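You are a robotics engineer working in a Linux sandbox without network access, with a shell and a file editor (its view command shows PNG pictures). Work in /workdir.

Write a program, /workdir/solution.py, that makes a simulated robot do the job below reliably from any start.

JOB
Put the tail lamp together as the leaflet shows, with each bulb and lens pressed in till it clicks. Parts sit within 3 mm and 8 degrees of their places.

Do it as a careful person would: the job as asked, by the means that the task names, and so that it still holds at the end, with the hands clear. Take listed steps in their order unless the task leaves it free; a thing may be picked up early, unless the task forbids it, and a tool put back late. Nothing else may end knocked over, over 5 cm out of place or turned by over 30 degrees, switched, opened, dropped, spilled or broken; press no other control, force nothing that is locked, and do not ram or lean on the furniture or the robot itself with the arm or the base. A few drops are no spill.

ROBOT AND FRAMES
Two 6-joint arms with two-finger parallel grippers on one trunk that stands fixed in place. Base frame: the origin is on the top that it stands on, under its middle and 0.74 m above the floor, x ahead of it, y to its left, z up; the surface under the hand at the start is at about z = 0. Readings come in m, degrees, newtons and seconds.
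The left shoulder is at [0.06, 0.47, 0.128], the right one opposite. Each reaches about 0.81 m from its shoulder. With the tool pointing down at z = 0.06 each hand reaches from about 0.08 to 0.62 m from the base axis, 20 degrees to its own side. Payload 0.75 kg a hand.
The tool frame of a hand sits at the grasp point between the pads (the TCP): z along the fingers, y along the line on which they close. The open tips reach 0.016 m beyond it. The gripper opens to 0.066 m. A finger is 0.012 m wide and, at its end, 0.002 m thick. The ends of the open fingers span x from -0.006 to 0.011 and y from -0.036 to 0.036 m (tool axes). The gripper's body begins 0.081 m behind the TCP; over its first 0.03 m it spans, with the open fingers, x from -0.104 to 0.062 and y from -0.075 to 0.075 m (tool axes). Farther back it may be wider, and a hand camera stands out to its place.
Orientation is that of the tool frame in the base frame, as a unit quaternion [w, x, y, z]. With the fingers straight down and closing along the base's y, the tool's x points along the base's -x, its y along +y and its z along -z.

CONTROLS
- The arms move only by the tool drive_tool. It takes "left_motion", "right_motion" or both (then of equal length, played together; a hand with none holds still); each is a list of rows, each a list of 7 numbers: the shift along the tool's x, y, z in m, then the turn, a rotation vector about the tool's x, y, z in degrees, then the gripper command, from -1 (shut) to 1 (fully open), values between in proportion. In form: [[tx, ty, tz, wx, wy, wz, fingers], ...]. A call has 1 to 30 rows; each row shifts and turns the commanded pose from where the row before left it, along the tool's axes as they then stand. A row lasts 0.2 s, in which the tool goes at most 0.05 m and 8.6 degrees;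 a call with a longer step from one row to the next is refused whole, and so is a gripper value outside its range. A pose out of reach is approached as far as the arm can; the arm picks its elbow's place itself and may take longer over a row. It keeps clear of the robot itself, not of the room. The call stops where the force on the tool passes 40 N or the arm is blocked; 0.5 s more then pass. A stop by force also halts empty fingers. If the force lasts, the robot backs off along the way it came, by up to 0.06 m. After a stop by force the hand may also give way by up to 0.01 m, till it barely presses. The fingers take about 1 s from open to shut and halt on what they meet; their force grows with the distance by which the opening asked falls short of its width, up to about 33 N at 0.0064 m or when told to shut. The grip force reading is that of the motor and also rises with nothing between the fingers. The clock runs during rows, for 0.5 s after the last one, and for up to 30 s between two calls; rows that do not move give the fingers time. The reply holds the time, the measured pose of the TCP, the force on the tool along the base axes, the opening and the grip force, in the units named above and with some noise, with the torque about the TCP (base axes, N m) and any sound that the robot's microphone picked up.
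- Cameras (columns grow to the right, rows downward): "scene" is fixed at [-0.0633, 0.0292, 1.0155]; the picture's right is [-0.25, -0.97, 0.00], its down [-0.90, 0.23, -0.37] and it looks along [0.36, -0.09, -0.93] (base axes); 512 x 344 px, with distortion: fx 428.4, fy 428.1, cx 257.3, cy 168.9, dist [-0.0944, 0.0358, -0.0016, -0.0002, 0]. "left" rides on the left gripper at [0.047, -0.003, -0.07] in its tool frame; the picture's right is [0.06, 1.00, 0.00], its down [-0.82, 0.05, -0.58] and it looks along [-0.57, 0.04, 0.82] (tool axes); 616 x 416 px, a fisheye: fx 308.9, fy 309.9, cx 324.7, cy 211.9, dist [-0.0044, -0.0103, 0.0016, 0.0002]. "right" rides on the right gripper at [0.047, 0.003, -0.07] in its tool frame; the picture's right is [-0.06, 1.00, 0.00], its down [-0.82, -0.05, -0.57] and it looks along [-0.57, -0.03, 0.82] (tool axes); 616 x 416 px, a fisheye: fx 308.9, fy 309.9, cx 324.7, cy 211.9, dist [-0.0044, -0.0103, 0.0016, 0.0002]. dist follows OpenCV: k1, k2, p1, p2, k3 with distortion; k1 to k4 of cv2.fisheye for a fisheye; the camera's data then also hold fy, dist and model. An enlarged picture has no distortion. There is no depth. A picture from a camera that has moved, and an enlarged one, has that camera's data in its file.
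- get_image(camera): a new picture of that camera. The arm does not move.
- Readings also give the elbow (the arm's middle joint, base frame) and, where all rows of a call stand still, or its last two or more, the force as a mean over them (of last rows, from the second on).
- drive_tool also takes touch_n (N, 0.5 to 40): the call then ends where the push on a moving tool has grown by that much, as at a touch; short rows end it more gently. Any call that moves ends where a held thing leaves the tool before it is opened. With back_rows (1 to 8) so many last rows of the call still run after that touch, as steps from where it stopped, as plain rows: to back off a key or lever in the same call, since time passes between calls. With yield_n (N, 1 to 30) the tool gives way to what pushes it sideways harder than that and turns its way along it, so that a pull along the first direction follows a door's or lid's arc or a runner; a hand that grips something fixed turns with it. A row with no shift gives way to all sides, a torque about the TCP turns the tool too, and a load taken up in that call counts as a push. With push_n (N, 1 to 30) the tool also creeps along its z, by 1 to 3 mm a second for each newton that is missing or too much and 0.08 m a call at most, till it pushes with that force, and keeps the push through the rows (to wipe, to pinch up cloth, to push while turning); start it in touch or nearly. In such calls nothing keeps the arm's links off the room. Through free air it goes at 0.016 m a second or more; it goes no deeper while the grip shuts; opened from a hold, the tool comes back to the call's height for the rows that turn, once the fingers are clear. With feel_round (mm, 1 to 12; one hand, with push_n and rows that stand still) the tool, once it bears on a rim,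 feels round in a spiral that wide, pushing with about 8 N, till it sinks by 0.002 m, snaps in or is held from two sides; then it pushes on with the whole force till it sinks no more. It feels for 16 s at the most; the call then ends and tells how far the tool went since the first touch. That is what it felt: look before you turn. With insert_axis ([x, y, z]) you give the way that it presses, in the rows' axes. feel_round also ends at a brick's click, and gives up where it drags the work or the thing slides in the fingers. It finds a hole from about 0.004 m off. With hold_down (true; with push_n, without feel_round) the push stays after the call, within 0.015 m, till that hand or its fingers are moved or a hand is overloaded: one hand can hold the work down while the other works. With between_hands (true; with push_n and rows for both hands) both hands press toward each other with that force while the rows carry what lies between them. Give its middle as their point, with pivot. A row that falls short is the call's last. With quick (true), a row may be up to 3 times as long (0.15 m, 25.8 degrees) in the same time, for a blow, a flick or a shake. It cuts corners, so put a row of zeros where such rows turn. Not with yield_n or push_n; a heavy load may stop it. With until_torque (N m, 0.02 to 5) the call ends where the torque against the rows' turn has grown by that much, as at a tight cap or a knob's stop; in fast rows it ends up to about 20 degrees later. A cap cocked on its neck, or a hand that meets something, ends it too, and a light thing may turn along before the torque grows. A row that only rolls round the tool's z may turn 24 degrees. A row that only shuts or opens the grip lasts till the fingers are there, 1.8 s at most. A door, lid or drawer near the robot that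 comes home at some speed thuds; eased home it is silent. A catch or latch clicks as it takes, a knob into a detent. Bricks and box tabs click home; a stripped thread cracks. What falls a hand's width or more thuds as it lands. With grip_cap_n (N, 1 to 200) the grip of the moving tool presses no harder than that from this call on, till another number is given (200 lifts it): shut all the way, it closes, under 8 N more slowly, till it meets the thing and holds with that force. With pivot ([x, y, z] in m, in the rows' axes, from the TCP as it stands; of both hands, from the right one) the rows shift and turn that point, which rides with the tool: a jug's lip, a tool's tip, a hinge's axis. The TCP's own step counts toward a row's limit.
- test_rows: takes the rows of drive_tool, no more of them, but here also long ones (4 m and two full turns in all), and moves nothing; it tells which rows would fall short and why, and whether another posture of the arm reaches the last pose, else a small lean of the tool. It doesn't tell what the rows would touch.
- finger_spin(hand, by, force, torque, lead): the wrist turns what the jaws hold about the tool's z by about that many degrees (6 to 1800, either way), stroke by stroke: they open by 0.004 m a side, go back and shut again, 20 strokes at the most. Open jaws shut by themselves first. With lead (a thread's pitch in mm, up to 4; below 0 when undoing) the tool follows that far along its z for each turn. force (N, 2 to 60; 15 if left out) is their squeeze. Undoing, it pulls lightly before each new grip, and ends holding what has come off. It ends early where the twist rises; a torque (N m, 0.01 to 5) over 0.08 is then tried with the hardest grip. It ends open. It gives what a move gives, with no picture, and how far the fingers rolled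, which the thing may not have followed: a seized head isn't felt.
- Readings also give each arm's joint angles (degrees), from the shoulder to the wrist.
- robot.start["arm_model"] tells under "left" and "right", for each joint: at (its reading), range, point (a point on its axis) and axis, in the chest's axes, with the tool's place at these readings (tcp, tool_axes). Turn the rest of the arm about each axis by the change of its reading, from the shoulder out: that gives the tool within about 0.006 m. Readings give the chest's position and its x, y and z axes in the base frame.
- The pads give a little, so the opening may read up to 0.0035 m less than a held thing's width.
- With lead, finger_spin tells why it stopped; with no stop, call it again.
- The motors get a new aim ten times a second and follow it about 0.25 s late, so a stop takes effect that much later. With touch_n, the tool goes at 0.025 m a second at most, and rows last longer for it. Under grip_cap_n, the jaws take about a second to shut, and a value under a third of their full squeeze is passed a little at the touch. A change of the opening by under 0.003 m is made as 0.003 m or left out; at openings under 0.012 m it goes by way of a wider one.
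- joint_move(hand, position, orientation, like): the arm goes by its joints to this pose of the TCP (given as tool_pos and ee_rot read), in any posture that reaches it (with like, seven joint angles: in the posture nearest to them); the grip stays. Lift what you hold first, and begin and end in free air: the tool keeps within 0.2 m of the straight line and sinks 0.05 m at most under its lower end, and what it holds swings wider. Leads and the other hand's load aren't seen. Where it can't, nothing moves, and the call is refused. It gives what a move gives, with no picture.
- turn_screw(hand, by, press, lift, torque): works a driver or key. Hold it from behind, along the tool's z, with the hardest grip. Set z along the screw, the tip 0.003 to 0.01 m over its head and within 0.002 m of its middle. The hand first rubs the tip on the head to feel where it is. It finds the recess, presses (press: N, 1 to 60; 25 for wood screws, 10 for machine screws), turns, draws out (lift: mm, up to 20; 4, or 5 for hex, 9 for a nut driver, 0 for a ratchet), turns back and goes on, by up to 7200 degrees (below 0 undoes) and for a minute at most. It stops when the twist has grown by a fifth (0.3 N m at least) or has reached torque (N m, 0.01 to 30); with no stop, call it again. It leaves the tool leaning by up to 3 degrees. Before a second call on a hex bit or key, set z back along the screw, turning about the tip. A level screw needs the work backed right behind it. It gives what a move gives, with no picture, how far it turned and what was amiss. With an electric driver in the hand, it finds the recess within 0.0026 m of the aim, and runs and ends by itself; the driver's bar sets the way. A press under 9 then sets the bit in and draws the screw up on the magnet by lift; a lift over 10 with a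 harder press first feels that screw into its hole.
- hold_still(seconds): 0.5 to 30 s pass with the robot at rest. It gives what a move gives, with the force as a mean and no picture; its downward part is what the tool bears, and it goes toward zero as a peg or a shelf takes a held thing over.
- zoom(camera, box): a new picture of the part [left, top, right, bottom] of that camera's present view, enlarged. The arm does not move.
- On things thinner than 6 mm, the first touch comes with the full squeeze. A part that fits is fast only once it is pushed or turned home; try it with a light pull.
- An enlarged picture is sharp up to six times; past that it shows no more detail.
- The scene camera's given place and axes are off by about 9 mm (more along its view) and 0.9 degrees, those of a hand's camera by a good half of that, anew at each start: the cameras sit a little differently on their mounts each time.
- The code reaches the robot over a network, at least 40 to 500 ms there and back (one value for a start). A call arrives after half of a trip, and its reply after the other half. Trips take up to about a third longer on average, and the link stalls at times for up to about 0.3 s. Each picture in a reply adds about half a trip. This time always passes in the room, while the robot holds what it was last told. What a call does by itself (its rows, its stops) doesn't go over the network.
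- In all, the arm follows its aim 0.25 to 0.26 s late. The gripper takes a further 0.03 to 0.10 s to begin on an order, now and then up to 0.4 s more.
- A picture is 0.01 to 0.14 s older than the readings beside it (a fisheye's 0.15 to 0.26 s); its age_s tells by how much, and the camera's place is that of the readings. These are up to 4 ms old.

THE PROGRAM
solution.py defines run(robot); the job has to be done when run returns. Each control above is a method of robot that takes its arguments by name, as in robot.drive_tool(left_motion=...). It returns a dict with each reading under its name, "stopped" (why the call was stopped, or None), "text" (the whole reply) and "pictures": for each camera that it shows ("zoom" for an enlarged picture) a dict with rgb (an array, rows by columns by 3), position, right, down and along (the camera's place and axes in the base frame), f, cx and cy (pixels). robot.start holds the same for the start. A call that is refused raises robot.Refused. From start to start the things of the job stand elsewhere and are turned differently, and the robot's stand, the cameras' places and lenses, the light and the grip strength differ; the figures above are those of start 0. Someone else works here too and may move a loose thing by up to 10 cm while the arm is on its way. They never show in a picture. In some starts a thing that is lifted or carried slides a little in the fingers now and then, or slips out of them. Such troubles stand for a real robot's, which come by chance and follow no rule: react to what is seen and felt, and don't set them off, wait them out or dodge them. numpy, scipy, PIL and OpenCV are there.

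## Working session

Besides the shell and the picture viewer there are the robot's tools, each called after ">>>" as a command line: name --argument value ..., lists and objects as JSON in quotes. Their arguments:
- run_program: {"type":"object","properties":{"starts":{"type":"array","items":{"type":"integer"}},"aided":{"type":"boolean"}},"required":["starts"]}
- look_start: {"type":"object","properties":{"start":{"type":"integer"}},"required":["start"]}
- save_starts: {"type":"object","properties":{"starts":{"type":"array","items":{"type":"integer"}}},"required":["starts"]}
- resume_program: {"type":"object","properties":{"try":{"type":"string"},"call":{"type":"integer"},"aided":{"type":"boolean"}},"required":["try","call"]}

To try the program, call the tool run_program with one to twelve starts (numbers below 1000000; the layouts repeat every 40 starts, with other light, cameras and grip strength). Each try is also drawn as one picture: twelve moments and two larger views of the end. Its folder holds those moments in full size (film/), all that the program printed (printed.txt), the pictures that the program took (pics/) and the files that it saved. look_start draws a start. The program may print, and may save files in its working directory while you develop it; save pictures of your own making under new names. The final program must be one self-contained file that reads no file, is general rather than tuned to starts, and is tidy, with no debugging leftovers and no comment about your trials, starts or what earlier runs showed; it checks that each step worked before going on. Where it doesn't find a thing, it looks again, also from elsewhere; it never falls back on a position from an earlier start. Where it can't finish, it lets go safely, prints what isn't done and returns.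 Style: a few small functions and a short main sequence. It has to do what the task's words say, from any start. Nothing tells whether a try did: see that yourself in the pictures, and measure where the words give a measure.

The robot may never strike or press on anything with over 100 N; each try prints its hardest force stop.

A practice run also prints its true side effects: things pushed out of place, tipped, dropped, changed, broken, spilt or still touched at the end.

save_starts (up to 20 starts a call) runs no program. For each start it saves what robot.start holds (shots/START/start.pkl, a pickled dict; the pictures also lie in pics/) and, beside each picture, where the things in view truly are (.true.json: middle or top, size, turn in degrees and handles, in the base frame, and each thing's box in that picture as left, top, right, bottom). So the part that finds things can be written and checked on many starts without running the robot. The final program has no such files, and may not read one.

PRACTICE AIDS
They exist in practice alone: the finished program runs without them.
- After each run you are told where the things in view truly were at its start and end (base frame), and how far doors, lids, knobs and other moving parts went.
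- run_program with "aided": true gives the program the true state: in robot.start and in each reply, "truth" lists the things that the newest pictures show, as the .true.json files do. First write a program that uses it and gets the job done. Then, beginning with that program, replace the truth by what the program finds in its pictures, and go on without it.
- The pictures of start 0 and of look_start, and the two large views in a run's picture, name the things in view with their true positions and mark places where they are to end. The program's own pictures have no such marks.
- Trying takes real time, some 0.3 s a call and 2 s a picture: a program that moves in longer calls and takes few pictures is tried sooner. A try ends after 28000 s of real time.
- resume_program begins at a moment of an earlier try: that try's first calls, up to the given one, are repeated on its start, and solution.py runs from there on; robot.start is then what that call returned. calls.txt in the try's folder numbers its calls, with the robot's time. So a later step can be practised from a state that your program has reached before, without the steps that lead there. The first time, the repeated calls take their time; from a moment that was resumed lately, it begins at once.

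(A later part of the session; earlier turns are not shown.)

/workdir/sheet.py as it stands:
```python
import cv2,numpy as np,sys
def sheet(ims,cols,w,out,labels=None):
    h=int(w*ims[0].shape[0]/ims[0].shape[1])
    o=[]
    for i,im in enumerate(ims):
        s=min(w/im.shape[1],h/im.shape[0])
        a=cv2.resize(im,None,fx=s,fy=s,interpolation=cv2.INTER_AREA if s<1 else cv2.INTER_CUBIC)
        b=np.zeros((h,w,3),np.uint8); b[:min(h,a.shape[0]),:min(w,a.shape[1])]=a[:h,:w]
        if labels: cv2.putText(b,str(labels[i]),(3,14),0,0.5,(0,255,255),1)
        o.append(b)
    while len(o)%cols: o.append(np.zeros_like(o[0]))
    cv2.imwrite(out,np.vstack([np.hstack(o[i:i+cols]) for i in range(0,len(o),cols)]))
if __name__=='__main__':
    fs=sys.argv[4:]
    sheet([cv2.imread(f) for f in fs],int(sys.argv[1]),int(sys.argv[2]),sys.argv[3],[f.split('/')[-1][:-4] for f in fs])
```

```bash
cd /workdir && cat src/f_find.py src/g_plan.py
```

```text
# ---------------------------------------------------------------- finding things

LEVEL = np.array([10, 10, 1, 0.4, 0.4, 6])                   # the slack of a thing that stands on the table
LOOSE = np.array([15, 15, 15, 3, 3, 5])                      # the same, seen by a camera whose pose is in doubt


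def turned(pose, yaws):
    return [shift(*pose[:3, 3]) @ turn('z', yaw) @ frame(pose[:3, :3]) for yaw in yaws]


def levelled(pose):
    return shift(*pose[:2, 3]) @ turn('z', heading(pose[:, 0]))


def best_fit(views, shape, guesses, slack, others=(), reaches=(6, 4, 2.5, 1.2, 0.6), **options):
    """The best fit from several guesses, each tried with a long and a short first reach."""
    return max((fit(views, shape, guess, slack, others, reaches[first:], **options) for guess in guesses for first in (0, 2)),
               key=lambda f: f.quality)


def find_fixture(view, shape, guess, span, yaws, slack, cell, others=()):
    best = search(view, shape, turned(guess, yaws), span, cell)[0]
    return Fit(fit([view], shape, best.pose, slack, others, np.array([2.5, 1.5, 0.8, 0.4]) * cell).pose, best.quality)


def calibrate_mount(bench, arm):
    """Finds where the camera really sits by looking at the open fingers."""
    view, shape = bench.look(arm, apply(arm.tool, (0, 0, 10)), 46), Shape(fingers(WIDEST), 1.5)
    view.pose, view.arms, camera = arm.mount, (), arm.mount
    guesses = [camera @ shift(x, 0, z) @ inv(camera) for x in (-3, 3) for z in (-12, 0, 12)]
    found = best_fit([view], shape, guesses, np.array([3, 3, 8, 0.3, 0.3, 0.3]), axes=camera)
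    arm.mount = inv(found.pose) @ camera
    log('mount', arm.name, found.quality, untwist(inv(camera) @ arm.mount))


def calibrate_joints(bench, sightings, mounts):
    """Finds the joints' zeros and the housing's pose that agree best with how the hands' cameras saw the housing."""
    def errors(x):
        housing = shift(*x[24:26]) @ turn('z', x[26])
        misses = [untwist(inv(housing) @ arm.fk(read + x[k:k + 6]) @ twist(x[k + 6:k + 12]) @ mounts[k // 12] @ seen)
                  / (0.5, 0.5, 0.5, 0.2, 0.2, 0.2) for arm, read, seen in sightings for k in [12 * bench.arms.index(arm)]]
        return np.r_[np.ravel(misses), x[:24] / np.tile([2] * 6 + [0.4] * 6, 2)]

    x = least_squares(errors, np.r_[np.zeros(24), bench.housing[:2, 3], heading(bench.housing[:, 0])], loss='soft_l1').x
    for arm, mount, own in zip(bench.arms, mounts, x[:24].reshape(2, 12)):
        arm.zero, arm.mount = own[:6], twist(own[6:]) @ mount
    bench.things['housing'] = HOUSING, shift(*x[24:26]) @ turn('z', x[26])
    log('calibrated', x, np.sqrt((errors(x)[:-24].reshape(-1, 6) ** 2).mean(0)))


def calibrate(bench):
    """Each hand looks at the housing from several sides."""
    sightings, mounts = [], [arm.mount for arm in bench.arms]
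    for arm in bench.arms:
        for yaw, lean, y, distance in ((0, 0, 40, 260), (-90, -25, 40, 200), (90, -30, 20, 220), (180, 25, 60, 190), (-90, 40, -30, 190)):
            point, wanted = apply(bench.housing, (0, y * arm.side, 25)), turn('z', yaw * arm.side) @ turn('y', lean) @ DOWN
            bench.vantage(arm, point, distance, lambda way, q: norm(untwist(inv(wanted) @ arm.fk(q))[3:]))
            view = bench.look(arm, point, 130)
            found = find_fixture(view, HOUSING, bench.housing, 60, range(-9, 10, 3), LOOSE, 2.5)
            log('housing', arm.name, found.quality, untwist(inv(bench.housing) @ found.pose), view=view, pose=found.pose)
            if found.quality > 0.5:
                sightings.append((arm, arm.read, inv(view.pose) @ found.pose))
                calibrate_joints(bench, sightings, mounts)
        bench.park(arm)


def trued(bench, view):
    """The view, with its camera's pose corrected by where it shows the housing."""
    found = fit([view], HOUSING, bench.housing, np.array([1.5, 1.5, 1.5, 0.4, 0.4, 0.4]), bench.bodies('housing'),
                reaches=(3, 1.5, 0.7), axes=shift(*apply(view.pose, (0, 0, 80))))
    log('trued', found.quality, untwist(inv(bench.housing) @ found.pose), view=view, pose=found.pose)
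    if found.quality > 0.3:
        view.pose = bench.housing @ inv(found.pose) @ view.pose
    return view


def ribs_run_across(view, pose):
    """Whether the ribs on an indicator lens run along the x of this pose."""
    top = np.moveaxis(np.mgrid[-20:20:1, -20:20:1, 39:40], 0, -1)[:, :, 0]
    tones = view.tones(view.project(apply(pose, top)), 0.5 * view.scale(pose[:3, 3]))[0]
    return abs(np.diff(tones.mean(0), 2, axis=0)).sum() > abs(np.diff(tones.mean(1), 2, axis=0)).sum()


def spot(bench, view, part, point, span):
    """The places within span of a point where the view shows a part like this one, the likeliest first."""
    poses = [shift(*point[:2]) @ turn('z', yaw) @ part.resting() for yaw in range(0, part.period, part.period // 24)]
    others = [body for name, body in bench.things.items() if name not in (part.name, 'housing', 'rack')]
    places, white = [], np.median(view.rgb[::8, ::8], (0, 1))
    for pose, quality in search(view, part.shape, poses, span, 1.3 if part.is_bulb else 2):
        middle = apply(pose, part.shape.middle)
        inside = middle + (apply(pose, part.shape.points) - middle) * 0.7
        rgb = (view.rgb[tuple(np.clip(view.project(inside), 0, view.size - 1).astype(int).T[::-1])] + 5) / white
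        tints = -np.diff(rgb) / rgb.sum(1, keepdims=True)
        tint = np.median(tints[tints.sum(1) >= np.median(tints.sum(1))], 0)
        sight = view.eye, unit(middle - view.eye)[None]
        if np.isinf(cast(others, *sight)[0][0]):
            likelihood = 1 if cast([bench.things['housing']], *sight)[1][0] in ('table', 'wood') else 0.75
            places.append(Fit(pose, quality * likelihood * (1 - 0.5 * min(1, (norm(tint - part.tint) / 0.3) ** 2))))
            log('tint', quality, tint, middle)
    return sorted(places, key=lambda f: -f.quality)


def inspect(bench, part, point):
    """Looks for a part near a point with a hand's camera, and finds how it lies; gives the views that show it."""
    for _ in range(2):
        arm = bench.arms[int(point[1] < 0)]
        bench.park(bench.other(arm))
        bench.vantage(arm, point, 200, lambda way, q: angle(way, (0, 0, -1)))
        wide = bench.look(arm, point, 160)
        places = spot(bench, wide, part, point, 120)
        log('spot', part.name, [(round(float(f.quality), 2), round(norm(apply(f.pose, part.shape.middle) - point))) for f in places[:3]], view=wide)
        if not places or places[0].quality < 0.5:
            return None
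        pose, before, point = places[0].pose, point, apply(places[0].pose, part.shape.middle)
        if norm(point - before) < 40:
            break
    views, others = [bench.look(arm, point, part.shape.radius + 15)], bench.bodies(part.name)
    if part.is_bulb:
        aside = unit(point - views[0].eye)
        bench.put(part, pose)
        bench.vantage(arm, point, 160, lambda way, q: abs(angle(way, aside) - 40) + 30 * abs(way @ pose[:3, 2]), 20)
        views.append(bench.look(arm, point, part.shape.radius + 20))
        guesses = [shift(*aside / aside[2] * rise) @ pose @ turn('z', roll) for roll in range(0, 180, 45) for rise in (0, 10)]
        found = best_fit(views, part.shape, guesses, np.array([5, 5, 5, 15, 15, 8]), others)
    else:
        found = best_fit(views, part.shape, [pose], LEVEL, others)
        if part.period == 90 and not ribs_run_across(views[0], found.pose):
            found = best_fit(views, part.shape, [found.pose @ turn('z', 90)], LEVEL, others)
    log('examined', part.name, found.quality, apply(found.pose, part.shape.middle), found.pose[2, :3], views=views, pose=found.pose)
    if found.quality < 0.65:
        return None
    bench.put(part, found.pose)
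    return views


def scan(bench):
    """Enlarged views of the whole table by the scene's camera, each with its middle."""
    for arm in bench.arms:
        bench.park(arm)
    return [(bench.look(None, point, 230), point) for point in np.array(list(product((100, 400), (-340, 0, 340), [0])))]


def sightings(bench, part, tiles):
    return sorted((place for view, point in tiles for place in spot(bench, view, part, point, 190)), key=lambda f: -f.quality)


def places_to_look(bench, part):
    """Where a part was last seen, then where the scene's camera shows its like, then all over the table."""
    yield from [bench.middle(part)] * 2
    yield from (apply(place.pose, part.shape.middle) for place in sightings(bench, part, scan(bench))[:3])
    yield from np.array(list(product((280, 100, 450), (200, 400, 0, -200, -400), [10])))


def find(bench, part):
    for point in places_to_look(bench, part):
        try:
            if views := inspect(bench, part, point):
                return views
        except Trouble as trouble:
            log('no look', trouble)
    raise Trouble('did not find the ' + part.name)


def survey(bench):
    """Finds all that is on the table, and the errors of the arms and cameras."""
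    for arm in bench.arms:
        arm.anchor()
        arm.follow([np.r_[arm.q[0], PARK[1:5], arm.q[5]], PARK])
        calibrate_mount(bench, arm)
    view = bench.look(None, np.array((280, 0, 0)), 300)
    seen = levelled(find_fixture(view, HOUSING, shift(280), 150, range(-21, 22, 3), LEVEL, 2).pose)
    view = bench.look(None, apply(seen, (200, 0, 0)), 400)
    leaflet = levelled(find_fixture(view, LEAFLET, seen @ shift(240), 200, range(-24, 25, 3), LEVEL, 4).pose)
    bench.things = {'housing': (HOUSING, seen), 'leaflet': (LEAFLET, leaflet @ shift(-30))}
    calibrate(bench)
    bench.scene.pose = bench.housing @ inv(seen) @ bench.scene.pose
    for name, shape, guess, point, span in (('leaflet', LEAFLET, bench.housing @ inv(seen) @ leaflet, (-96, 0, 0), 24),
                                            ('rack', RACK, bench.housing @ shift(-90, 250), (0, 0, 20), 100)):
        bench.vantage(bench.arms[0], apply(guess, point), 330, lambda way, q: angle(way, (0.6, 0, -1)), 100)
        view = bench.look(bench.arms[0], apply(guess, point), 260)
        found = find_fixture(view, shape, guess, span, range(-9, 10, 3), LEVEL, 3)
        log('fixture', name, found.quality, untwist(inv(guess) @ found.pose), found.pose[:2, 3], view=view, pose=found.pose)
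        bench.things[name] = shape, levelled(found.pose)
    tiles = scan(bench)
    for part in sorted(PARTS, key=lambda part: -part.shape.radius):
        bench.put(part, sightings(bench, part, tiles)[0].pose)
    log('scanned', views=[view for view, _ in tiles])
    for part in sorted(PARTS, key=lambda part: bench.middle(part)[1]):
        find(bench, part)
    for left, right in (PARTS[2:4], PARTS[5:7]):
        if bench.middle(left)[1] < bench.middle(right)[1]:
            bench.things[left.name], bench.things[right.name] = bench.things[right.name], bench.things[left.name]
    log('surveyed')


# ---------------------------------------------------------------- choosing grasps

PAD, BACK = 2.1, 50                                          # the fingertips' middle along the tool's x; the run-up to a grasp
Grip = namedtuple('Grip', 'holds costs width gap')           # tool poses on a part, the width they pinch, the opening before
Carry = namedtuple('Carry', 'cost arm hold grip goal is_seat')


def clears_table(tools, gap):
    return (tools[..., 2, :3] @ hand_shape(gap).corners.T).min(-1) + tools[..., 2, 3] > 1


def pinches(pose, across, width, gap, bites, cost=0, side=0, yaw=0, slide=0):
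    """Holds that close along the y of across, at any lean, and that tilt, turn and slide off it by up to so much."""
    steps = np.linspace(-1, 1, 7)
    askew = np.unique([(side * u, yaw * v, slide * w) for u in steps for v in steps for w in steps[::3] if u * u + v * v <= 1], axis=0)
    side, yaw, slide, lean, flip, bite = np.array([(*a, *b) for a in askew for b in product(range(-65, 66, 5), (0, 180), bites)]).T
    holds = (across @ shift(slide) @ turn('x', side) @ turn('z', yaw) @ turn('y', lean) @ turn('z', flip)
             @ DOWN @ shift(-PAD, 0, bite - TIP))
    usable = clears_table(pose @ holds, gap)
    return Grip(holds[usable], (cost + np.hypot(side, yaw) / 2 + abs(slide) / 8 + 8 * (1 - bite / bites[0]))[usable], width, gap)


def grips(part, pose):
    """The ways to hold a part that lies so: first the plain one, then makeshifts that only serve to shift it."""
    width, bites = part.width, part.bites
    if part.is_bulb:
        up, length = turn('z', heading(pose[2])) @ turn('y', 90), round(2 * part.shape.middle[2])
        yield pinches(pose, shift(z=part.grip) @ up, width, width + 12, bites, side=21)
        yield pinches(pose, shift(z=part.grip) @ up, width, width + 6, bites, 6, side=33, yaw=18)
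        yield pinches(pose, shift(z=length / 2) @ up @ turn('z', 90), length, length + 10, bites, 10, side=9, yaw=12)
        return
    across = shift(z=part.grip) @ turn('z', 90)
    yield pinches(pose, across, width, min(WIDEST, width + 14), bites)
    if part.shape is INDICATOR_LENS:
        yield pinches(pose, shift(z=part.grip), width - 2, WIDEST, bites, 2, side=18, yaw=18)
    yield pinches(pose, across, width, WIDEST, bites, 2, side=15, yaw=18, slide=part.shape.corners[:, 1].max() - 18)
    if part.shape is REFLECTOR:
        yield from (pinches(pose, shift(0, y, 24.5), 2, 14, (2,), 10, yaw=9, slide=8) for y in (-47, 47))


def strain(arm, tools, gap):
    """How awkward it is to come to, and to lift from, each of these tool poses; infinite where that cannot be done."""
    q = arm.ik(np.stack([tools @ shift(z=-BACK), tools, shift(z=BACK) @ tools])) - arm.zero
    spare = np.minimum(q - LOW, HIGH - q).min(0)
    cost = 10 * (np.maximum(0, 1 - spare / (4, 10, 15, 20, 25, 25)) ** 2).sum(-1) + 20 * (1 + tools[..., 2, 2])
    return np.where((spare > 0.6).all(-1) & (np.ptp(q, axis=0) < 60).all(-1) & clears_table(tools, gap), cost, np.inf)


def crowding(bench, arm, part, tool, gap):
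    """What it costs that other things lie near the hand on its way to and from a tool pose."""
    path = arm.ik(np.array([tool @ shift(z=-BACK), tool @ shift(z=-BACK / 3), tool, shift(z=BACK / 2) @ tool]))
    obstacles = [(ROOM, np.eye(4)), *bench.bodies(part.name)]
    room = clearance([body for q in path for body in arm.bodies(q, gap)], obstacles, 6)
    return 6 - room if room > 0.9 else np.inf


def effort(bench, part, poses, grip):
    """The cost, for each arm, of each hold on the part in these poses; only the 300 likeliest are tried."""
    tools = poses[..., None, :, :] @ grip.holds
    rough = np.array([strain(arm, tools, grip.gap) for arm in bench.arms])
    costs = np.full(rough.shape, np.inf)
    for index in zip(*np.unravel_index(np.argsort(rough + grip.costs, None)[:min(300, np.isfinite(rough).sum())], rough.shape)):
        costs[index] = rough[index] + crowding(bench, bench.arms[index[0]], part, tools[index[1:]], grip.gap)
    return costs


def least(costs):
    return np.unravel_index(costs.argmin(), costs.shape)


def best_holds(grip, costs, count):
    best = np.argsort(costs.min(0))[:min(count, max(1, np.isfinite(costs).any(0).sum()))]
    return grip._replace(holds=grip.holds[best], costs=grip.costs[best]), costs[:, best]


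def free_spots(bench, part):
    """Places on the table with room for a part, the nearest to the housing first."""
    disc = Shape([('free', block(part.shape.radius, part.shape.radius, 0, 20, 0.6 * part.shape.radius))], 8)
    spots = [shift(x, y) for x in range(110, 480, 35) for y in range(-385, 386, 35)]
    spots = [spot for spot in spots if clearance([(disc, spot)], bench.bodies(part.name)) > 22]
    return np.array(sorted(spots, key=lambda spot: norm((spot - bench.housing)[:2, 3] * (1, 0.5)))[:50])


def relays(bench, part, grip, costs):
    """Carries to a free spot, each with the cost of getting the part from there to its seat added."""
    spots, seats = free_spots(bench, part), bench.seats(part, part.release)
    for change in (0, -20, 20, -40, 40) if part.is_bulb else (0,):
        resting = part.resting(90 - heading(bench.pose(part)[2]) + change)
        poses = (spots[:, None] @ turn('z', range(0, 360, 24)) @ resting).reshape(-1, 4, 4)
        goals = shift(z=0.5 + abs(change) / 10) @ poses
        onward = next(grips(part, resting))
        onward, onward_costs = best_holds(onward, onward.costs + effort(bench, part, seats, onward).min(1), 30)
        there = costs[:, None] + np.array([strain(arm, goals[:, None] @ grip.holds, grip.gap) for arm in bench.arms])
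        away = onward_costs[:, None] + np.array([strain(arm, poses[:, None] @ onward.holds, onward.gap) for arm in bench.arms])
        hopeless = 200 + norm((poses - seats[0])[:, :2, 3], axis=1)
        for n in np.argsort(there.min((0, 2)) + np.minimum(away.min((0, 2)), hopeless))[:25]:
            (a, g), (b, h) = least(there[:, n]), least(away[:, n])
            rest = min(hopeless[n], away[b, n, h] + crowding(bench, bench.arms[b], part, poses[n] @ onward.holds[h], onward.gap))
            cost = there[a, n, g] + crowding(bench, bench.arms[a], part, goals[n] @ grip.holds[g], grip.gap) + rest
            yield Carry(cost + abs(change) / 5, bench.arms[a], grip.holds[g], grip, goals[n], False)


def plan(bench, part, patience):
    """The best carry for a part: straight to its seat if that costs less than patience, else maybe to a free spot."""
    pose, seats, ways = bench.pose(part), bench.seats(part, part.release), grips(part, bench.pose(part))
    grip = next(ways)
    costs = grip.costs + effort(bench, part, pose, grip)
    direct = costs[:, None] + effort(bench, part, seats, grip._replace(costs=costs.min(0)))
    hand, way, hold = least(direct)
    carries = [Carry(direct.min(), bench.arms[hand], grip.holds[hold], grip, seats[way], True)]
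    if direct.min() > patience:
        makeshifts = [(other, other.costs + effort(bench, part, pose, other)) for other in (ways if costs.min() > 20 else ())]
        carries += relays(bench, part, *best_holds(*min([(grip, costs), *makeshifts], key=lambda pair: pair[1].min(initial=np.inf)), 60))
    carry = min(carries, key=lambda c: c.cost)
    if np.isinf(carry.cost):
        raise Trouble('found no way to take hold of the ' + part.name)
    return carry
```

```bash
cd /workdir && cat src/h_work.py src/z_log.py; cat ed.py lg.sh dev.py
```

```text
# ---------------------------------------------------------------- handling the parts

Load = namedtuple('Load', 'part pose width source')          # what a hand holds, its pose on the tool, the width pinched, the carry back


def holds_on(arm):
    return -5 < arm.gap - arm.load.width < 6


def check_hold(arm):
    if not holds_on(arm):
        raise Trouble('the fingers do not hold the ' + arm.load.part.name)


def take(bench, part, carry, views):
    """Looks at the part once more from close by, grasps it and lifts it."""
    arm, before = carry.arm, bench.pose(part)
    bench.park(bench.other(arm))
    bench.travel(arm, arm.ik(before @ carry.hold @ shift(z=-BACK)))
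    arm.grip(carry.grip.gap)
    view = bench.look(arm, bench.middle(part), part.shape.radius + 20)
    slack = np.array([3, 3, 1.5, 4, 4, 3] if part.is_bulb else [3, 3, 1, 0.5, 0.5, 2])
    alone = best_fit([view], part.shape, [before], slack, bench.bodies(part.name))
    found = fit([view, *views], part.shape, alone.pose, slack, bench.bodies(part.name), (3, 1.5, 0.7), play=1.5)
    log('pregrasp', part.name, alone.quality, found.quality, untwist(inv(before) @ found.pose), views=[view], pose=found.pose)
    if alone.quality < 0.5:
        raise Trouble(f'the {part.name} is not where it was')
    bench.put(part, found.pose)
    tool = shift(*apply(found.pose, (0, 0, part.grip)) - apply(before, (0, 0, part.grip))) @ before @ carry.hold
    arm.settle(tool @ shift(z=-carry.grip.width / 4 - 14), 1.5)
    arm.settle(tool)
    arm.grip(0, grip_cap_n=part.squeeze)
    off_centre = (inv(found.pose) @ arm.tool)[:3, 1] @ (inv(found.pose) @ arm.tool - carry.hold)[:3, 3]
    arm.load = Load(part, shift(y=off_centre) @ inv(arm.tool) @ found.pose, carry.grip.width, carry._replace(goal=found.pose))
    log('gripped', part.name, arm.gap, arm.reply[arm.name + '_finger_force'], untwist(inv(tool) @ arm.tool))
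    check_hold(arm)
    arm.glide(shift(z=BACK) @ arm.tool)
    check_hold(arm)


def measure(bench, arm, lookers):
    """Finds anew how the part sits in the hand, as the cameras of these arms see it against the housing."""
    part, pose = arm.load.part, bench.pose(arm.load.part)
    check_hold(arm)
    views = [trued(bench, bench.look(looker, apply(pose, (0, 0, 5)), part.shape.radius + 50)) for looker in lookers]
    slack = np.array([3, 3, 3, 6, 6, 8] if part.is_bulb else [3, 3, 3, 3, 3, 3])
    found = best_fit(views, part.shape, [bench.pose(part)], slack, bench.bodies(part.name), play=0.3)
    log('measured', part.name, found.quality, untwist(inv(pose) @ found.pose), untwist(inv(bench.housing) @ found.pose), views=views, pose=found.pose)
    if found.quality < 0.5:
        raise Trouble(f'could not see how the {part.name} sits in the hand')
    arm.load = arm.load._replace(pose=inv(arm.tool) @ found.pose)
    return found.pose


def watch(bench, arm, point):
    """Brings the other hand's camera to see a point from the side; gives the arms that see it."""
    own = unit(point - (arm.tool @ arm.mount)[:3, 3])
    with suppress(Trouble):
        bench.vantage(bench.other(arm), point, 140, lambda way, q: abs(angle(way, (0, 0, -1)) - 55) + abs(angle(way, own) - 90) / 2, 8)
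        return [arm, bench.other(arm)]
    return [arm]


def let_go(bench, arm, gap):
    part = arm.load.part
    bench.put(part, bench.pose(part))
    arm.grip(gap)
    arm.load = None
    arm.glide(arm.tool @ shift(z=-BACK))


def set_down(bench, carry):
    """Lays the held part down gently, however it may have slid in the fingers."""
    arm, tool, corners = carry.arm, carry.goal @ carry.hold, carry.arm.load.part.shape.corners
    tool = shift(z=max(0, apply(carry.goal, corners)[:, 2].min() - apply(tool @ arm.load.pose, corners)[:, 2].min())) @ tool
    bench.travel(arm, arm.ik(shift(z=BACK) @ tool))
    arm.settle(shift(z=8) @ tool, 2)
    arm.glide(tool, 3)
    let_go(bench, arm, carry.grip.gap)


def line_up(bench, arm, goal, lookers, tolerance):
    """Brings the held part to a pose in free air, correcting by what the cameras see."""
    for _ in range(4):
        arm.settle(goal @ inv(arm.load.pose), 0.7 * tolerance)
        miss = untwist(inv(goal) @ measure(bench, arm, lookers))
        if norm(miss[:2]) < tolerance and norm(miss[3:]) < (5 if arm.load.part.is_bulb else 2):
            return


def insert(bench, part, carry):
    """Lowers the held part into its place, and lets go only when it is seen to be in."""
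    arm, hover, entry = carry.arm, *(shift(z=height - part.release) @ carry.goal for height in (part.hover, part.entry + 4))
    bench.travel(arm, arm.ik(hover @ carry.hold))
    lookers = watch(bench, arm, entry[:3, 3]) if part.is_bulb else [arm]
    measure(bench, arm, lookers)
    line_up(bench, arm, hover, lookers, 2)
    for aside in ((0, 0), (0, 0), (1, 0), (-1, 0), (0, 1), (0, -1)):
        line_up(bench, arm, shift(*aside) @ entry, lookers, 0.9)
        arm.glide(shift(*aside, -1) @ carry.goal @ inv(arm.load.pose), 3, 2)
        log('lowered', arm.reply[arm.name + '_force'], (bench.pose(part) - carry.goal)[:3, 3])
        miss = untwist(inv(carry.goal) @ measure(bench, arm, lookers))
        if miss[2] < 2.5 and norm(miss[:2]) < 2.5:
            return let_go(bench, arm, carry.grip.gap)
        arm.glide(shift(z=part.entry + 4 - bench.pose(part)[2, 3]) @ arm.tool)
    raise Trouble(f'the {part.name} did not go in')


def look_in_place(bench, part, arm):
    """Finds how a part sits in its place; tells how far its foot is from home, and the error of the arm's pose."""
    view = trued(bench, bench.look(arm, bench.middle(part), part.shape.radius + 50))
    home = min(bench.seats(part, part.seat), key=lambda seat: norm(seat - bench.pose(part)))
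    found = best_fit([view], part.shape, [home], np.array([1, 1, 2, 2, 2, 2]), bench.bodies(part.name))
    log('in place', part.name, found.quality, untwist(inv(home) @ found.pose), views=[view], pose=found.pose)
    bench.put(part, home)
    return found, arm.tool @ arm.mount @ inv(view.pose)


def press(bench, part):
    """Presses on top of a part with the fingertips, harder and harder, till it snaps in."""
    gap, top = 7 if part.is_bulb else 30, shift(z=part.shape.corners[:, 2].max() - part.is_bulb)
    tools = bench.seats(part, part.seat + 1)[0] @ top @ turn('z', range(0, 360, 15)) @ DOWN @ shift(-PAD, 0, -TIP)
    hand, way = least(np.array([strain(arm, tools, gap) + [crowding(bench, arm, part, tool, gap) for tool in tools] for arm in bench.arms]))
    arm = bench.arms[hand]
    bench.park(bench.other(arm))
    bench.travel(arm, arm.ik(shift(z=25) @ tools[way]))
    tool = look_in_place(bench, part, arm)[1] @ tools[way]
    arm.grip(gap, grip_cap_n=200)
    arm.settle(shift(z=4) @ tool)
    arm.snaps = 0
    with suppress(Trouble):
        for push in range(4, 41, 4):
            arm.glide(shift(z=-3) @ tool, 3, push)
            log('press', push, arm.reply[arm.name + '_force'], untwist(inv(tool) @ arm.tool)[:3], arm.snaps)
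            if arm.snaps:
                break
    arm.opening = 45
    with suppress(Trouble):
        arm.glide(shift(z=30) @ tool)
    arm.grip(WIDEST)
    look_in_place(bench, part, arm)
    return arm.snaps


def recover(bench):
    """After a mishap: puts back what a hand still holds, and raises both hands."""
    for arm in bench.arms:
        if arm.load and not holds_on(arm):
            bench.put(arm.load.part, shift(z=15 - bench.middle(arm.load.part)[2]) @ bench.pose(arm.load.part))
            arm.load = None
        if arm.tool[2, 3] < 110:
            arm.glide(shift(z=40) @ arm.tool)
        if arm.load:
            set_down(bench, arm.load.source)
        arm.grip(WIDEST)


def install(bench, part):
    for attempt in range(8):
        try:
            views = find(bench, part)
            carry = plan(bench, part, 30 + 30 * attempt)
            log('plan', part.name, carry.arm.name, carry.is_seat, carry.cost, round(angle((bench.pose(part) @ carry.hold)[:3, 2], (0, 0, -1))), round(angle((carry.goal @ carry.hold)[:3, 2], (0, 0, -1))), carry.goal[:3, 3])
            take(bench, part, carry, views)
            if not carry.is_seat:
                set_down(bench, carry)
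                continue
            insert(bench, part, carry)
            if part.seat == part.release:
                return look_in_place(bench, part, carry.arm)
            if press(bench, part):
                return
            log('NO SNAP', part.name, show=True)
            return
        except Trouble as trouble:
            log('TROUBLE', part.name, trouble, show=True)
            recover(bench)
    raise Trouble(f'could not put the {part.name} in')


def run(robot):
    robot = Spy(robot)
    bench, left = Bench(robot), [part.name for part in PARTS]
    try:
        survey(bench)
        for part in PARTS:
            install(bench, part)
            left.remove(part.name)
    except (Trouble, robot.Refused) as trouble:
        print(f'Not done: {", ".join(left)} ({trouble}).')
    for arm in bench.arms:
        with suppress(Trouble, robot.Refused):
            bench.park(arm)


import pickle
np.set_printoptions(precision=1,suppress=True,linewidth=200)
LOG=[];BENCH=[];CLOCK=[None];TEXT=open('log.txt','w');PK=open('log.pkl','wb')
def log(*a,view=None,views=None,show=False,**k):
    t=CLOCK[0].time if CLOCK[0] else 0
    a=tuple(str(x) if isinstance(x,Exception) else x for x in a)
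    if a[0]=='tint': return
    if a[0]=='moved': pickle.dump(dict(tag=a,line=f'{CLOCK[0].calls} moved',views=[],**k),PK); return
    line=f'{CLOCK[0].calls if CLOCK[0] else 0} {t:.0f}s '+' '.join(str(round(x,2)) if isinstance(x,float) else str(x) for x in a)
    if a[0] in('measured','in place','examined') and CLOCK[0].truth:
        c=apply(k['pose'],[p for p in PARTS if p.name==a[1]][0].shape.middle); T=[t for t in CLOCK[0].truth if a[1].replace('left ','').replace('right ','') in t['name']]
        if T: t=min(T,key=lambda t:norm(np.array(t['centre'])*1000-c)); line+=f" TRUE {(np.array(t['centre'])*1000).round()} {t['yaw']} {t['tilt']} {t['foot_top_z']}"
    TEXT.write(line+'\n'); TEXT.flush()
    if show: print(line)
    LOG.append(dict(tag=a,line=line,views=[(v.call,v.pose.copy()) for v in (views or ([view] if view else []))],arms=[(a.q,a.gap) for a in BENCH[0].arms] if BENCH else None,zeros=[a.zero for a in BENCH[0].arms] if BENCH else None,mounts=[a.mount for a in BENCH[0].arms] if BENCH else None,things={n:b[1] for n,b in BENCH[0].bodies_by_name().items()} if BENCH else None,true=CLOCK[0].truth if CLOCK[0] else None,**k))
    pickle.dump(LOG[-1],PK); PK.flush()
class Spy:
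    def __init__(s,robot): s.r=robot; s.start=robot.start; s.Refused=robot.Refused; s.calls=0; s.time=0; s.truth={}; CLOCK[0]=s; s.see(robot.start)
    def see(s,r):
        s.time=r.get('time_s',s.time)
        if r.get('truth'): s.truth=r['truth']
    def __getattr__(s,n):
        def f(**k):
            r=getattr(s.r,n)(**k); s.calls+=1; s.see(r)
            for p in r.get('pictures',{}).values(): p['call']=s.calls
            x=[l for l in r['text'].split('\n') if not l.startswith(('left_','right_','chest','time_s','right joints','left joints','head pan'))]
            if x and n not in('zoom','get_image','test_rows'): log('told',n,x)
            return r
        return f
_init=View.__init__
def _vinit(self,picture,pose,arms=()): _init(self,picture,pose,arms); self.call=picture.get('call',0)
View.__init__=_vinit
_binit=Bench.__init__
def _bi(self,robot): _binit(self,robot); BENCH[:]=[self]
Bench.__init__=_bi
def sub(p,old,new,cnt=1):
    p='/workdir/src/'+[f for f in __import__('os').listdir('/workdir/src') if f.startswith(p)][0] if len(p)==1 else p
    s=open(p).read(); assert old in s,(p,old); open(p,'w').write(s.replace(old,new,cnt))
def between(p,a,b,new):
    p='/workdir/src/'+[f for f in __import__('os').listdir('/workdir/src') if f.startswith(p)][0] if len(p)==1 else p
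    s=open(p).read(); i=s.index(a); j=s.index(b,i) if b else len(s); open(p,'w').write(s[:i]+new+s[j:])
# usage: lg.sh run [grep -v pattern]
cut -c1-${W:-200} runs/$1/log.txt | grep -v " calibrated \|s housing \| trued \| mount \|head pan${2:+\|$2}"
import glob,json,pickle,os,sys,time
import numpy as np,cv2
from sheet import sheet
def load(*parts):
    ns={}
    for p in parts:
        f=glob.glob(f'/workdir/src/{p}*.py')[0]; exec(compile(open(f).read(),f,'exec'),ns)
    return ns
globals().update(NS:=load(*os.environ.get('PARTS','a b').split()))
np.set_printoptions(precision=2,suppress=True,linewidth=170)
def pic(path):
    p=json.load(open(path[:-4]+'.json')); p['rgb']=cv2.imread(path)[...,2::-1].copy(); return p
def draw(view,shape,pose,others=(),img=None,scale=1,col=(0,255,0),gamma=.75):
    if img is None: img=cv2.resize((255*(view.rgb[...,::-1]/255)**gamma).astype(np.uint8),None,fx=scale,fy=scale,interpolation=cv2.INTER_CUBIC)
    i,s,c=outline(view,shape,pose,others)
    for p,k in zip(view.project(apply(pose,shape.points[i])),c): cv2.circle(img,tuple((((p+.5)*scale-.5)*8).round().astype(int)),8,col if k.any() else (255,0,255),-1,cv2.LINE_AA,3)
    return img
from collections import namedtuple as _nt
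_M=_nt('M','index goal normal weight')
def match1(w,S,T,o,reach):
    m=match(w,S,T,o,reach); k=np.arange(len(m.index)),(np.sqrt(m.weight)*np.exp(-2*(m.offset/reach)**2)).argmax(1) if len(m.index) else np.zeros(0,int)
    return _M(m.index,m.pixels+m.normal*(m.offset[k]/(m.normal**2).sum(1))[:,None],m.normal,m.weight[k])
def with_arms(e):
    arms=[]
    for (q,gap),side in zip(e['arms'],(1,-1)):
        a=Arm.__new__(Arm); a.side=side; a.gap=gap; arms+=a.bodies(q)
    V=views_of(e)
    for v in V: v.arms=arms
    return V
def things_of(e,*but):
    SH={'housing':HOUSING,'rack':RACK,'leaflet':LEAFLET,**{p.name:p.shape for p in PARTS}}
    return [(SH[n],T) for n,T in e['things'].items() if n not in but]
def bundle(fn,P,free,groups,rounds,spacing=3,prior=3.):
    """groups: dicts(views=[..], args=[..] per view, pose, prior, slack, others); one pose for each group"""
    for reach in rounds:
        cacheS={}
        def S(arg):
            if arg not in cacheS:
                M=Shape(fn(P,*arg),spacing); V=lambda p:np.vstack([c for _,c in fn(p,*arg)]).astype(float)
                smp=lambda c:c[M.ends[:,0]]*(1-M.shares)+c[M.ends[:,1]]*M.shares
                cacheS[arg]=M,[(smp(V({**P,k:P[k]+.01}))-M.points)/.01 for k in free]
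            return cacheS[arg]
        A=np.eye(len(free))/prior**2;b=np.zeros(len(free));qs=[];rs=[];back=[]
        for g in groups:
            args=g.get('args',[()]*len(g['views'])); sl=np.array(g['slack'],float); g.setdefault('v',np.zeros(6)); v=g['v']
            ax=g.get('axes',g['prior']); mv=lambda v:ax@twist(v*sl)@inv(ax)@g['prior']
            oth=g.get('others',[()]*len(args))
            ms=[match1(w,S(a)[0],mv(v),o,reach) for w,a,o in zip(g['views'],args,oth)]
            res=lambda T,k=None:np.concatenate([((w.project(apply(T,S(a)[0].points[m.index]+(0 if k is None else S(a)[1][k][m.index]*.01)))-m.goal)*m.normal).sum(1) for w,a,m in zip(g['views'],args,ms)])
            wt=np.concatenate([m.weight*min(1,60/(1+len(m.index))) for m in ms])
            for _ in range(3):
                r=res(mv(v)); J=np.array([res(mv(v+e))-r for e in np.eye(6)*1e-5]).T*1e5; k=wt/(1+(r/(.4*reach))**2)**2/(.4*reach)**2
                H=J.T@(J*k[:,None])+np.eye(6); v-=np.linalg.solve(H,J.T@(k*r)+v)
            r=res(mv(v)); g['pose']=mv(v); g['q']=np.mean((abs(r)<.4*reach)&(wt>0)); qs.append(g['q']); rs.append(np.median(abs(r[wt>0])))
            if not free: continue
            K=np.array([res(mv(v),i)-r for i in range(len(free))]).T/.01; Hk=J.T@(K*k[:,None])
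            A+=K.T@(K*k[:,None])-Hk.T@np.linalg.solve(H,Hk); b+=K.T@(k*r)-Hk.T@np.linalg.solve(H,J.T@(k*r)+v); back.append((v,np.linalg.solve(H,Hk)))
        dx=-np.linalg.solve(A,b) if free else []
        for v,B in back: v-=B@dx
        for k,x in zip(free,dx): P[k]=round(float(P[k]+x),3)
    print(reach,'q',round(np.mean(qs),3),'res',round(np.median(rs),3),' '.join(f'{k}={P[k]:.2f}({s:.2f})' for k,s in zip(free,np.sqrt(np.diag(np.linalg.inv(A))))),flush=True)
    return P
def entries(run):
    run=run if run.startswith('/') else '/workdir/runs/'+run
    calls=[int(l.split()[0]) for l in open(run+'/calls.txt') if l.split()[-1]=='zoom']
    files=dict(zip(calls,sorted(glob.glob(run+'/pics/*_zoom.png'))))
    f=open(run+'/log.pkl','rb'); L=[]
    try:
        while 1: L.append(pickle.load(f))
    except EOFError: pass
    if isinstance(L[0],list): L=L[0]
    for e in L: e['files']=[files.get(c) for c,_ in e['views']]
    return L
def views_of(e): return [View(pic(f),p.copy()) for f,(_,p) in zip(e['files'],e['views'])]
def closeup(v,S,pose,size=400,margin=8,others=()):
    p=apply(pose,S.middle); c=v.project(p); r=v.scale(p)*(S.radius+margin); k=size/2/r
    M=np.array([[k,0,size/2-c[0]*k],[0,k,size/2-c[1]*k]])
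    im=cv2.warpAffine((255*(v.rgb[...,::-1]/255)**.8).astype(np.uint8),M,(size,size),flags=cv2.INTER_CUBIC)
    i,s,ch=outline(v,S,pose,others)
    for q,kk in zip(v.project(apply(pose,S.points[i])),ch): cv2.circle(im,tuple(((M@np.r_[q,1])*8).round().astype(int)),8,(0,255,0) if kk.any() else (255,0,255),-1,cv2.LINE_AA,3)
    return im
def bench_at(e,s=0):
    class R: pass
    r=R(); r.start=pickle.load(open(f'/workdir/shots/{s}/start.pkl','rb')); b=Bench(r); NS['log']=lambda *a,**k:None
    SH={'housing':HOUSING,'rack':RACK,'leaflet':LEAFLET,**{p.name:p.shape for p in PARTS}}
    b.things={n:(SH[n],T) for n,T in e['things'].items()}
    for k,(a,(q,gap)) in enumerate(zip(b.arms,e['arms'])):
        if 'zeros' in e: a.zero=e['zeros'][k]; a.mount=e['mounts'][k]
        a.read=q-a.zero; a.gap=gap; a.adrift=False
    return b
```

```bash
cd /workdir && cat exp2.py; cat t37.py; cat t18.py; cat layouts.py | head -40; ls runs | tail -30
```

```text
def follow(self, path, push=0):
    aims, last = [], self.q
    for q in path:
        self.drag, last = np.clip(self.drag + (q - last) / self.soft, -1, 1), q
        lag = FRICTION * self.drag + np.where(self.drag > 0, *self.trim) * abs(self.drag)
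        aims.append(q - self.zero + (GIVE * push - SAG) * self.levers(q) + lag + self.bias)
    self.send(aims + [aims[-1]])
Arm.follow=follow; Arm.bias=np.zeros(6); Arm.soft=.1
def miss(self,tool): return apply(self.tool, (0, 0, TIP)) - apply(tool, (0, 0, TIP))
def settle2(self, tool, way, tolerance, kind, gain, least):
    goal = self.ik(tool)
    run_up = goal - self.ik(shift(*-8 * way) @ tool)
    run_up = np.copysign(np.maximum(abs(run_up), least), run_up)
    for n in range(5):
        if kind=='back' or n==0: self.follow([goal - run_up * k for k in (1, 0.6, 0.3, .1, 0)])
        elif kind=='small': self.follow([goal])
        elif kind=='integ': self.send([self.aim+gain*(goal-self.q)]*2)
        if norm(miss(self,tool)*(1,1,.2)) < tolerance: break
        if kind=='small': self.trim = np.clip(self.trim + gain * np.maximum([self.drag, -self.drag], 0) * (goal - self.q), -0.8, 0.8)
        else: self.bias = self.bias + gain*(goal-self.q)

def run(robot):
    robot = Spy(robot)
    bench = Bench(robot); rng=np.random.default_rng(1); res={}
    for arm in bench.arms:
        arm.anchor(); arm.follow([np.r_[arm.q[0], PARK[1:5], arm.q[5]], PARK])
    for arm in bench.arms:
        s=arm.side
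        for x,y,yaw,lean in ((315,-30,0,0),(315,58,90,50),(265,20,0,0),(380,240,40,0),(215,90,90,35)):
            T=shift(x,y*s,135)@turn('z',-yaw*s)@turn('y',-lean)@DOWN
            if not arm.reaches(arm.ik(T)): print('no',x,y); continue
            arm.follow([arm.ik(shift(z=40)@T)])
            for method in (('small',.25,0),('back',.6,.5),('back',.6,(.5,0,0,.5,0,.5)),('back',.4,(.3,0,0,0,0,0)),('integ',.7,0)):
                arm.trim[:]=0; arm.bias=np.zeros(6)
                for k in range(3):
                    G=shift(*rng.uniform(-2,2,3))@T; c=robot.calls
                    settle2(arm,G,np.array([0,0,-1.]),.6,*method); o=miss(arm,G)
                    n=robot.calls-c
                    H=shift(z=-5)@G
                    dq=arm.ik(H)-arm.ik(G)
                    arm.send([arm.aim+dq*f for f in (.3,.6,.85,1,1)])
                    res.setdefault(method,[]).append((n,o,miss(arm,H),arm.name,x,y))
                    arm.glide(shift(z=4)@G)
        arm.follow([PARK])
    pickle.dump(res,open('res.pkl','wb'))
    for m,r in res.items():
        print(m,'calls',np.mean([x[0] for x in r]).round(1),'settled',np.sqrt(np.mean([x[1]**2 for x in r],0)).round(2).tolist(),'after',np.sqrt(np.mean([x[2]**2 for x in r],0)).round(2).tolist())
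import os; os.environ['PARTS']='a b c d e f g h'
from dev import *
def spectrum(view,shape,pose):
    half=shape.corners.max(0)
    x,y=np.meshgrid(np.arange(-18,19),np.arange(-half[1]+6,half[1]-6,.5))
    top=np.stack([x,y,0*x+half[2]],-1)
    tones,level=view.tones(view.project(apply(pose,top)),max(.7,0.4*view.scale(pose[:3,3])))
    prof=np.median(np.gradient(tones[...,0],axis=0)/level,axis=1)
    periods=np.arange(2,12,.05)
    amp=abs(np.exp(2j*np.pi*y[:,0]/periods[:,None])@(prof*np.hanning(len(prof))))/len(prof)
    return periods,amp,prof
rows=[]
for run in sorted(glob.glob('runs/020_*')+glob.glob('runs/019_start29')):
    for e in entries('/workdir/'+run):
        if e['tag'][0]=='examined' and 'lens' in e['tag'][1]:
            S=STOP_LENS if 'stop' in e['tag'][1] else INDICATOR_LENS
            v=views_of(e)[0]; o=[]
            for yaw in (0,90) if S is INDICATOR_LENS else (0,):
                p,a,prof=spectrum(v,S,e['pose']@turn('z',yaw)); o.append(f'{p[a.argmax()]:.2f}:{1000*a.max():.1f} mad {1000*np.mean(abs(prof)):.0f} q{1000*np.percentile(abs(prof),70):.0f}')
            rows.append((S is STOP_LENS,run[5:],e['line'][:4],*o))
for r in sorted(rows)[::2]: print(*r[1:])
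for r in rows: 
    if '019' in r[1]: print(*r[1:])
import os; os.environ['PARTS']='a b c d e f g'
from dev import *
exec(open('layouts.py').read())
NS['log']=lambda *a,**k:None
class R: pass
if not os.path.exists('fix.pkl'):
    F={}
    for s in range(40):
        p=pickle.load(open(f'shots/{s}/start.pkl','rb'))['pictures']['scene']; v=View(p,given_pose(p))
        H=levelled(find_fixture(v,HOUSING,shift(260,0),150,range(-9,10,3),LOOSE,2.5).pose)
        g=search(v,RACK,turned(shift(200,250),(-3,0,3)),130,2.5)[0]; F[s]=H,g.pose; print(s,H[:2,3],round(heading(H[:,0]),1),g.pose[:2,3],round(float(g.quality),2))
    pickle.dump(F,open('fix.pkl','wb'))
F=pickle.load(open('fix.pkl','rb'))
for s in map(int,sys.argv[1:]):
    r=R(); r.start=pickle.load(open(f'shots/{s}/start.pkl','rb')); b=Bench(r)
    b.things=true_things(layout(s)); b.things['housing']=HOUSING,F[s][0]; b.things['rack']=RACK,F[s][1]
    t0=time.time(); out=[]
    for part in PARTS:
        if part.name not in b.things: continue
        o=[]
        for k in range(3):
            try: c=plan(b,part,30+25*k)
            except Trouble as e: o.append(str(e)[9:20]); break
            lean=lambda T:round(angle(T[:3,2],(0,0,-1)))
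            o.append(f"""{c.arm.name[0]}{"" if c.grip.gap in (27,38,57) or c.is_seat else "["+str(c.grip.gap)+"]"}{lean(b.pose(part)@c.hold)}>{lean(c.goal@c.hold)}:{c.cost:.0f}""")
            b.put(part,c.goal)
            if c.is_seat: break
            b.put(part,shift(z=(part.width/2 if part.is_bulb else part.shape.middle[2])-b.middle(part)[2])@c.goal)
        b.put(part,b.seats(part,part.seat)[0]); out.append(' '.join(o))
    print(s,' | '.join(out),round(time.time()-t0),flush=True)
import glob,json
# true layouts from the saved starts (development only)
def layout(s):
    seen={}
    for f in sorted(glob.glob(f'/workdir/shots/{s}/pics/*.true.json')):
        d=json.load(open(f)); d=d if isinstance(d,list) else d.get('things',d)
        for t in d: seen[tuple(t['centre'])]=t
    return list(seen.values())
def true_things(T):
    out={}
    for t in T:
        if t['name']=='leaflet': out['leaflet']=LEAFLET,shift(t['centre'][0]*1000,t['centre'][1]*1000)@turn('z',t['yaw']+90)
    for key in ('reflector','stop bulb','amber bulb','stop lens','indicator lens'):
        for part,t in zip([p for p in PARTS if key in p.name],sorted([t for t in T if key in t['name']],key=lambda t:-t['centre'][1])):
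            c=np.array(t['centre'])*1000
            if part.is_bulb: pose=shift(*c)@turn('z',t['yaw']+(260 if 'stop' in key else 270))@turn('x',t['tilt'])@shift(*-part.shape.middle)
            else: pose=shift(*c[:2])@turn('z',t['yaw']+90)
            out[part.name]=part.shape,pose
    return out
015_start54
015_start55
016_start29
016_start6
017_start29
017_start6
018_start29
018_start6
019_start1
019_start2
019_start29
019_start6
020_start0
020_start10
020_start11
020_start12
020_start13
020_start3
020_start4
020_start5
020_start6
020_start7
020_start8
020_start9
021_start12
021_start6
022_start12
022_start6
023_start12
023_start6
```

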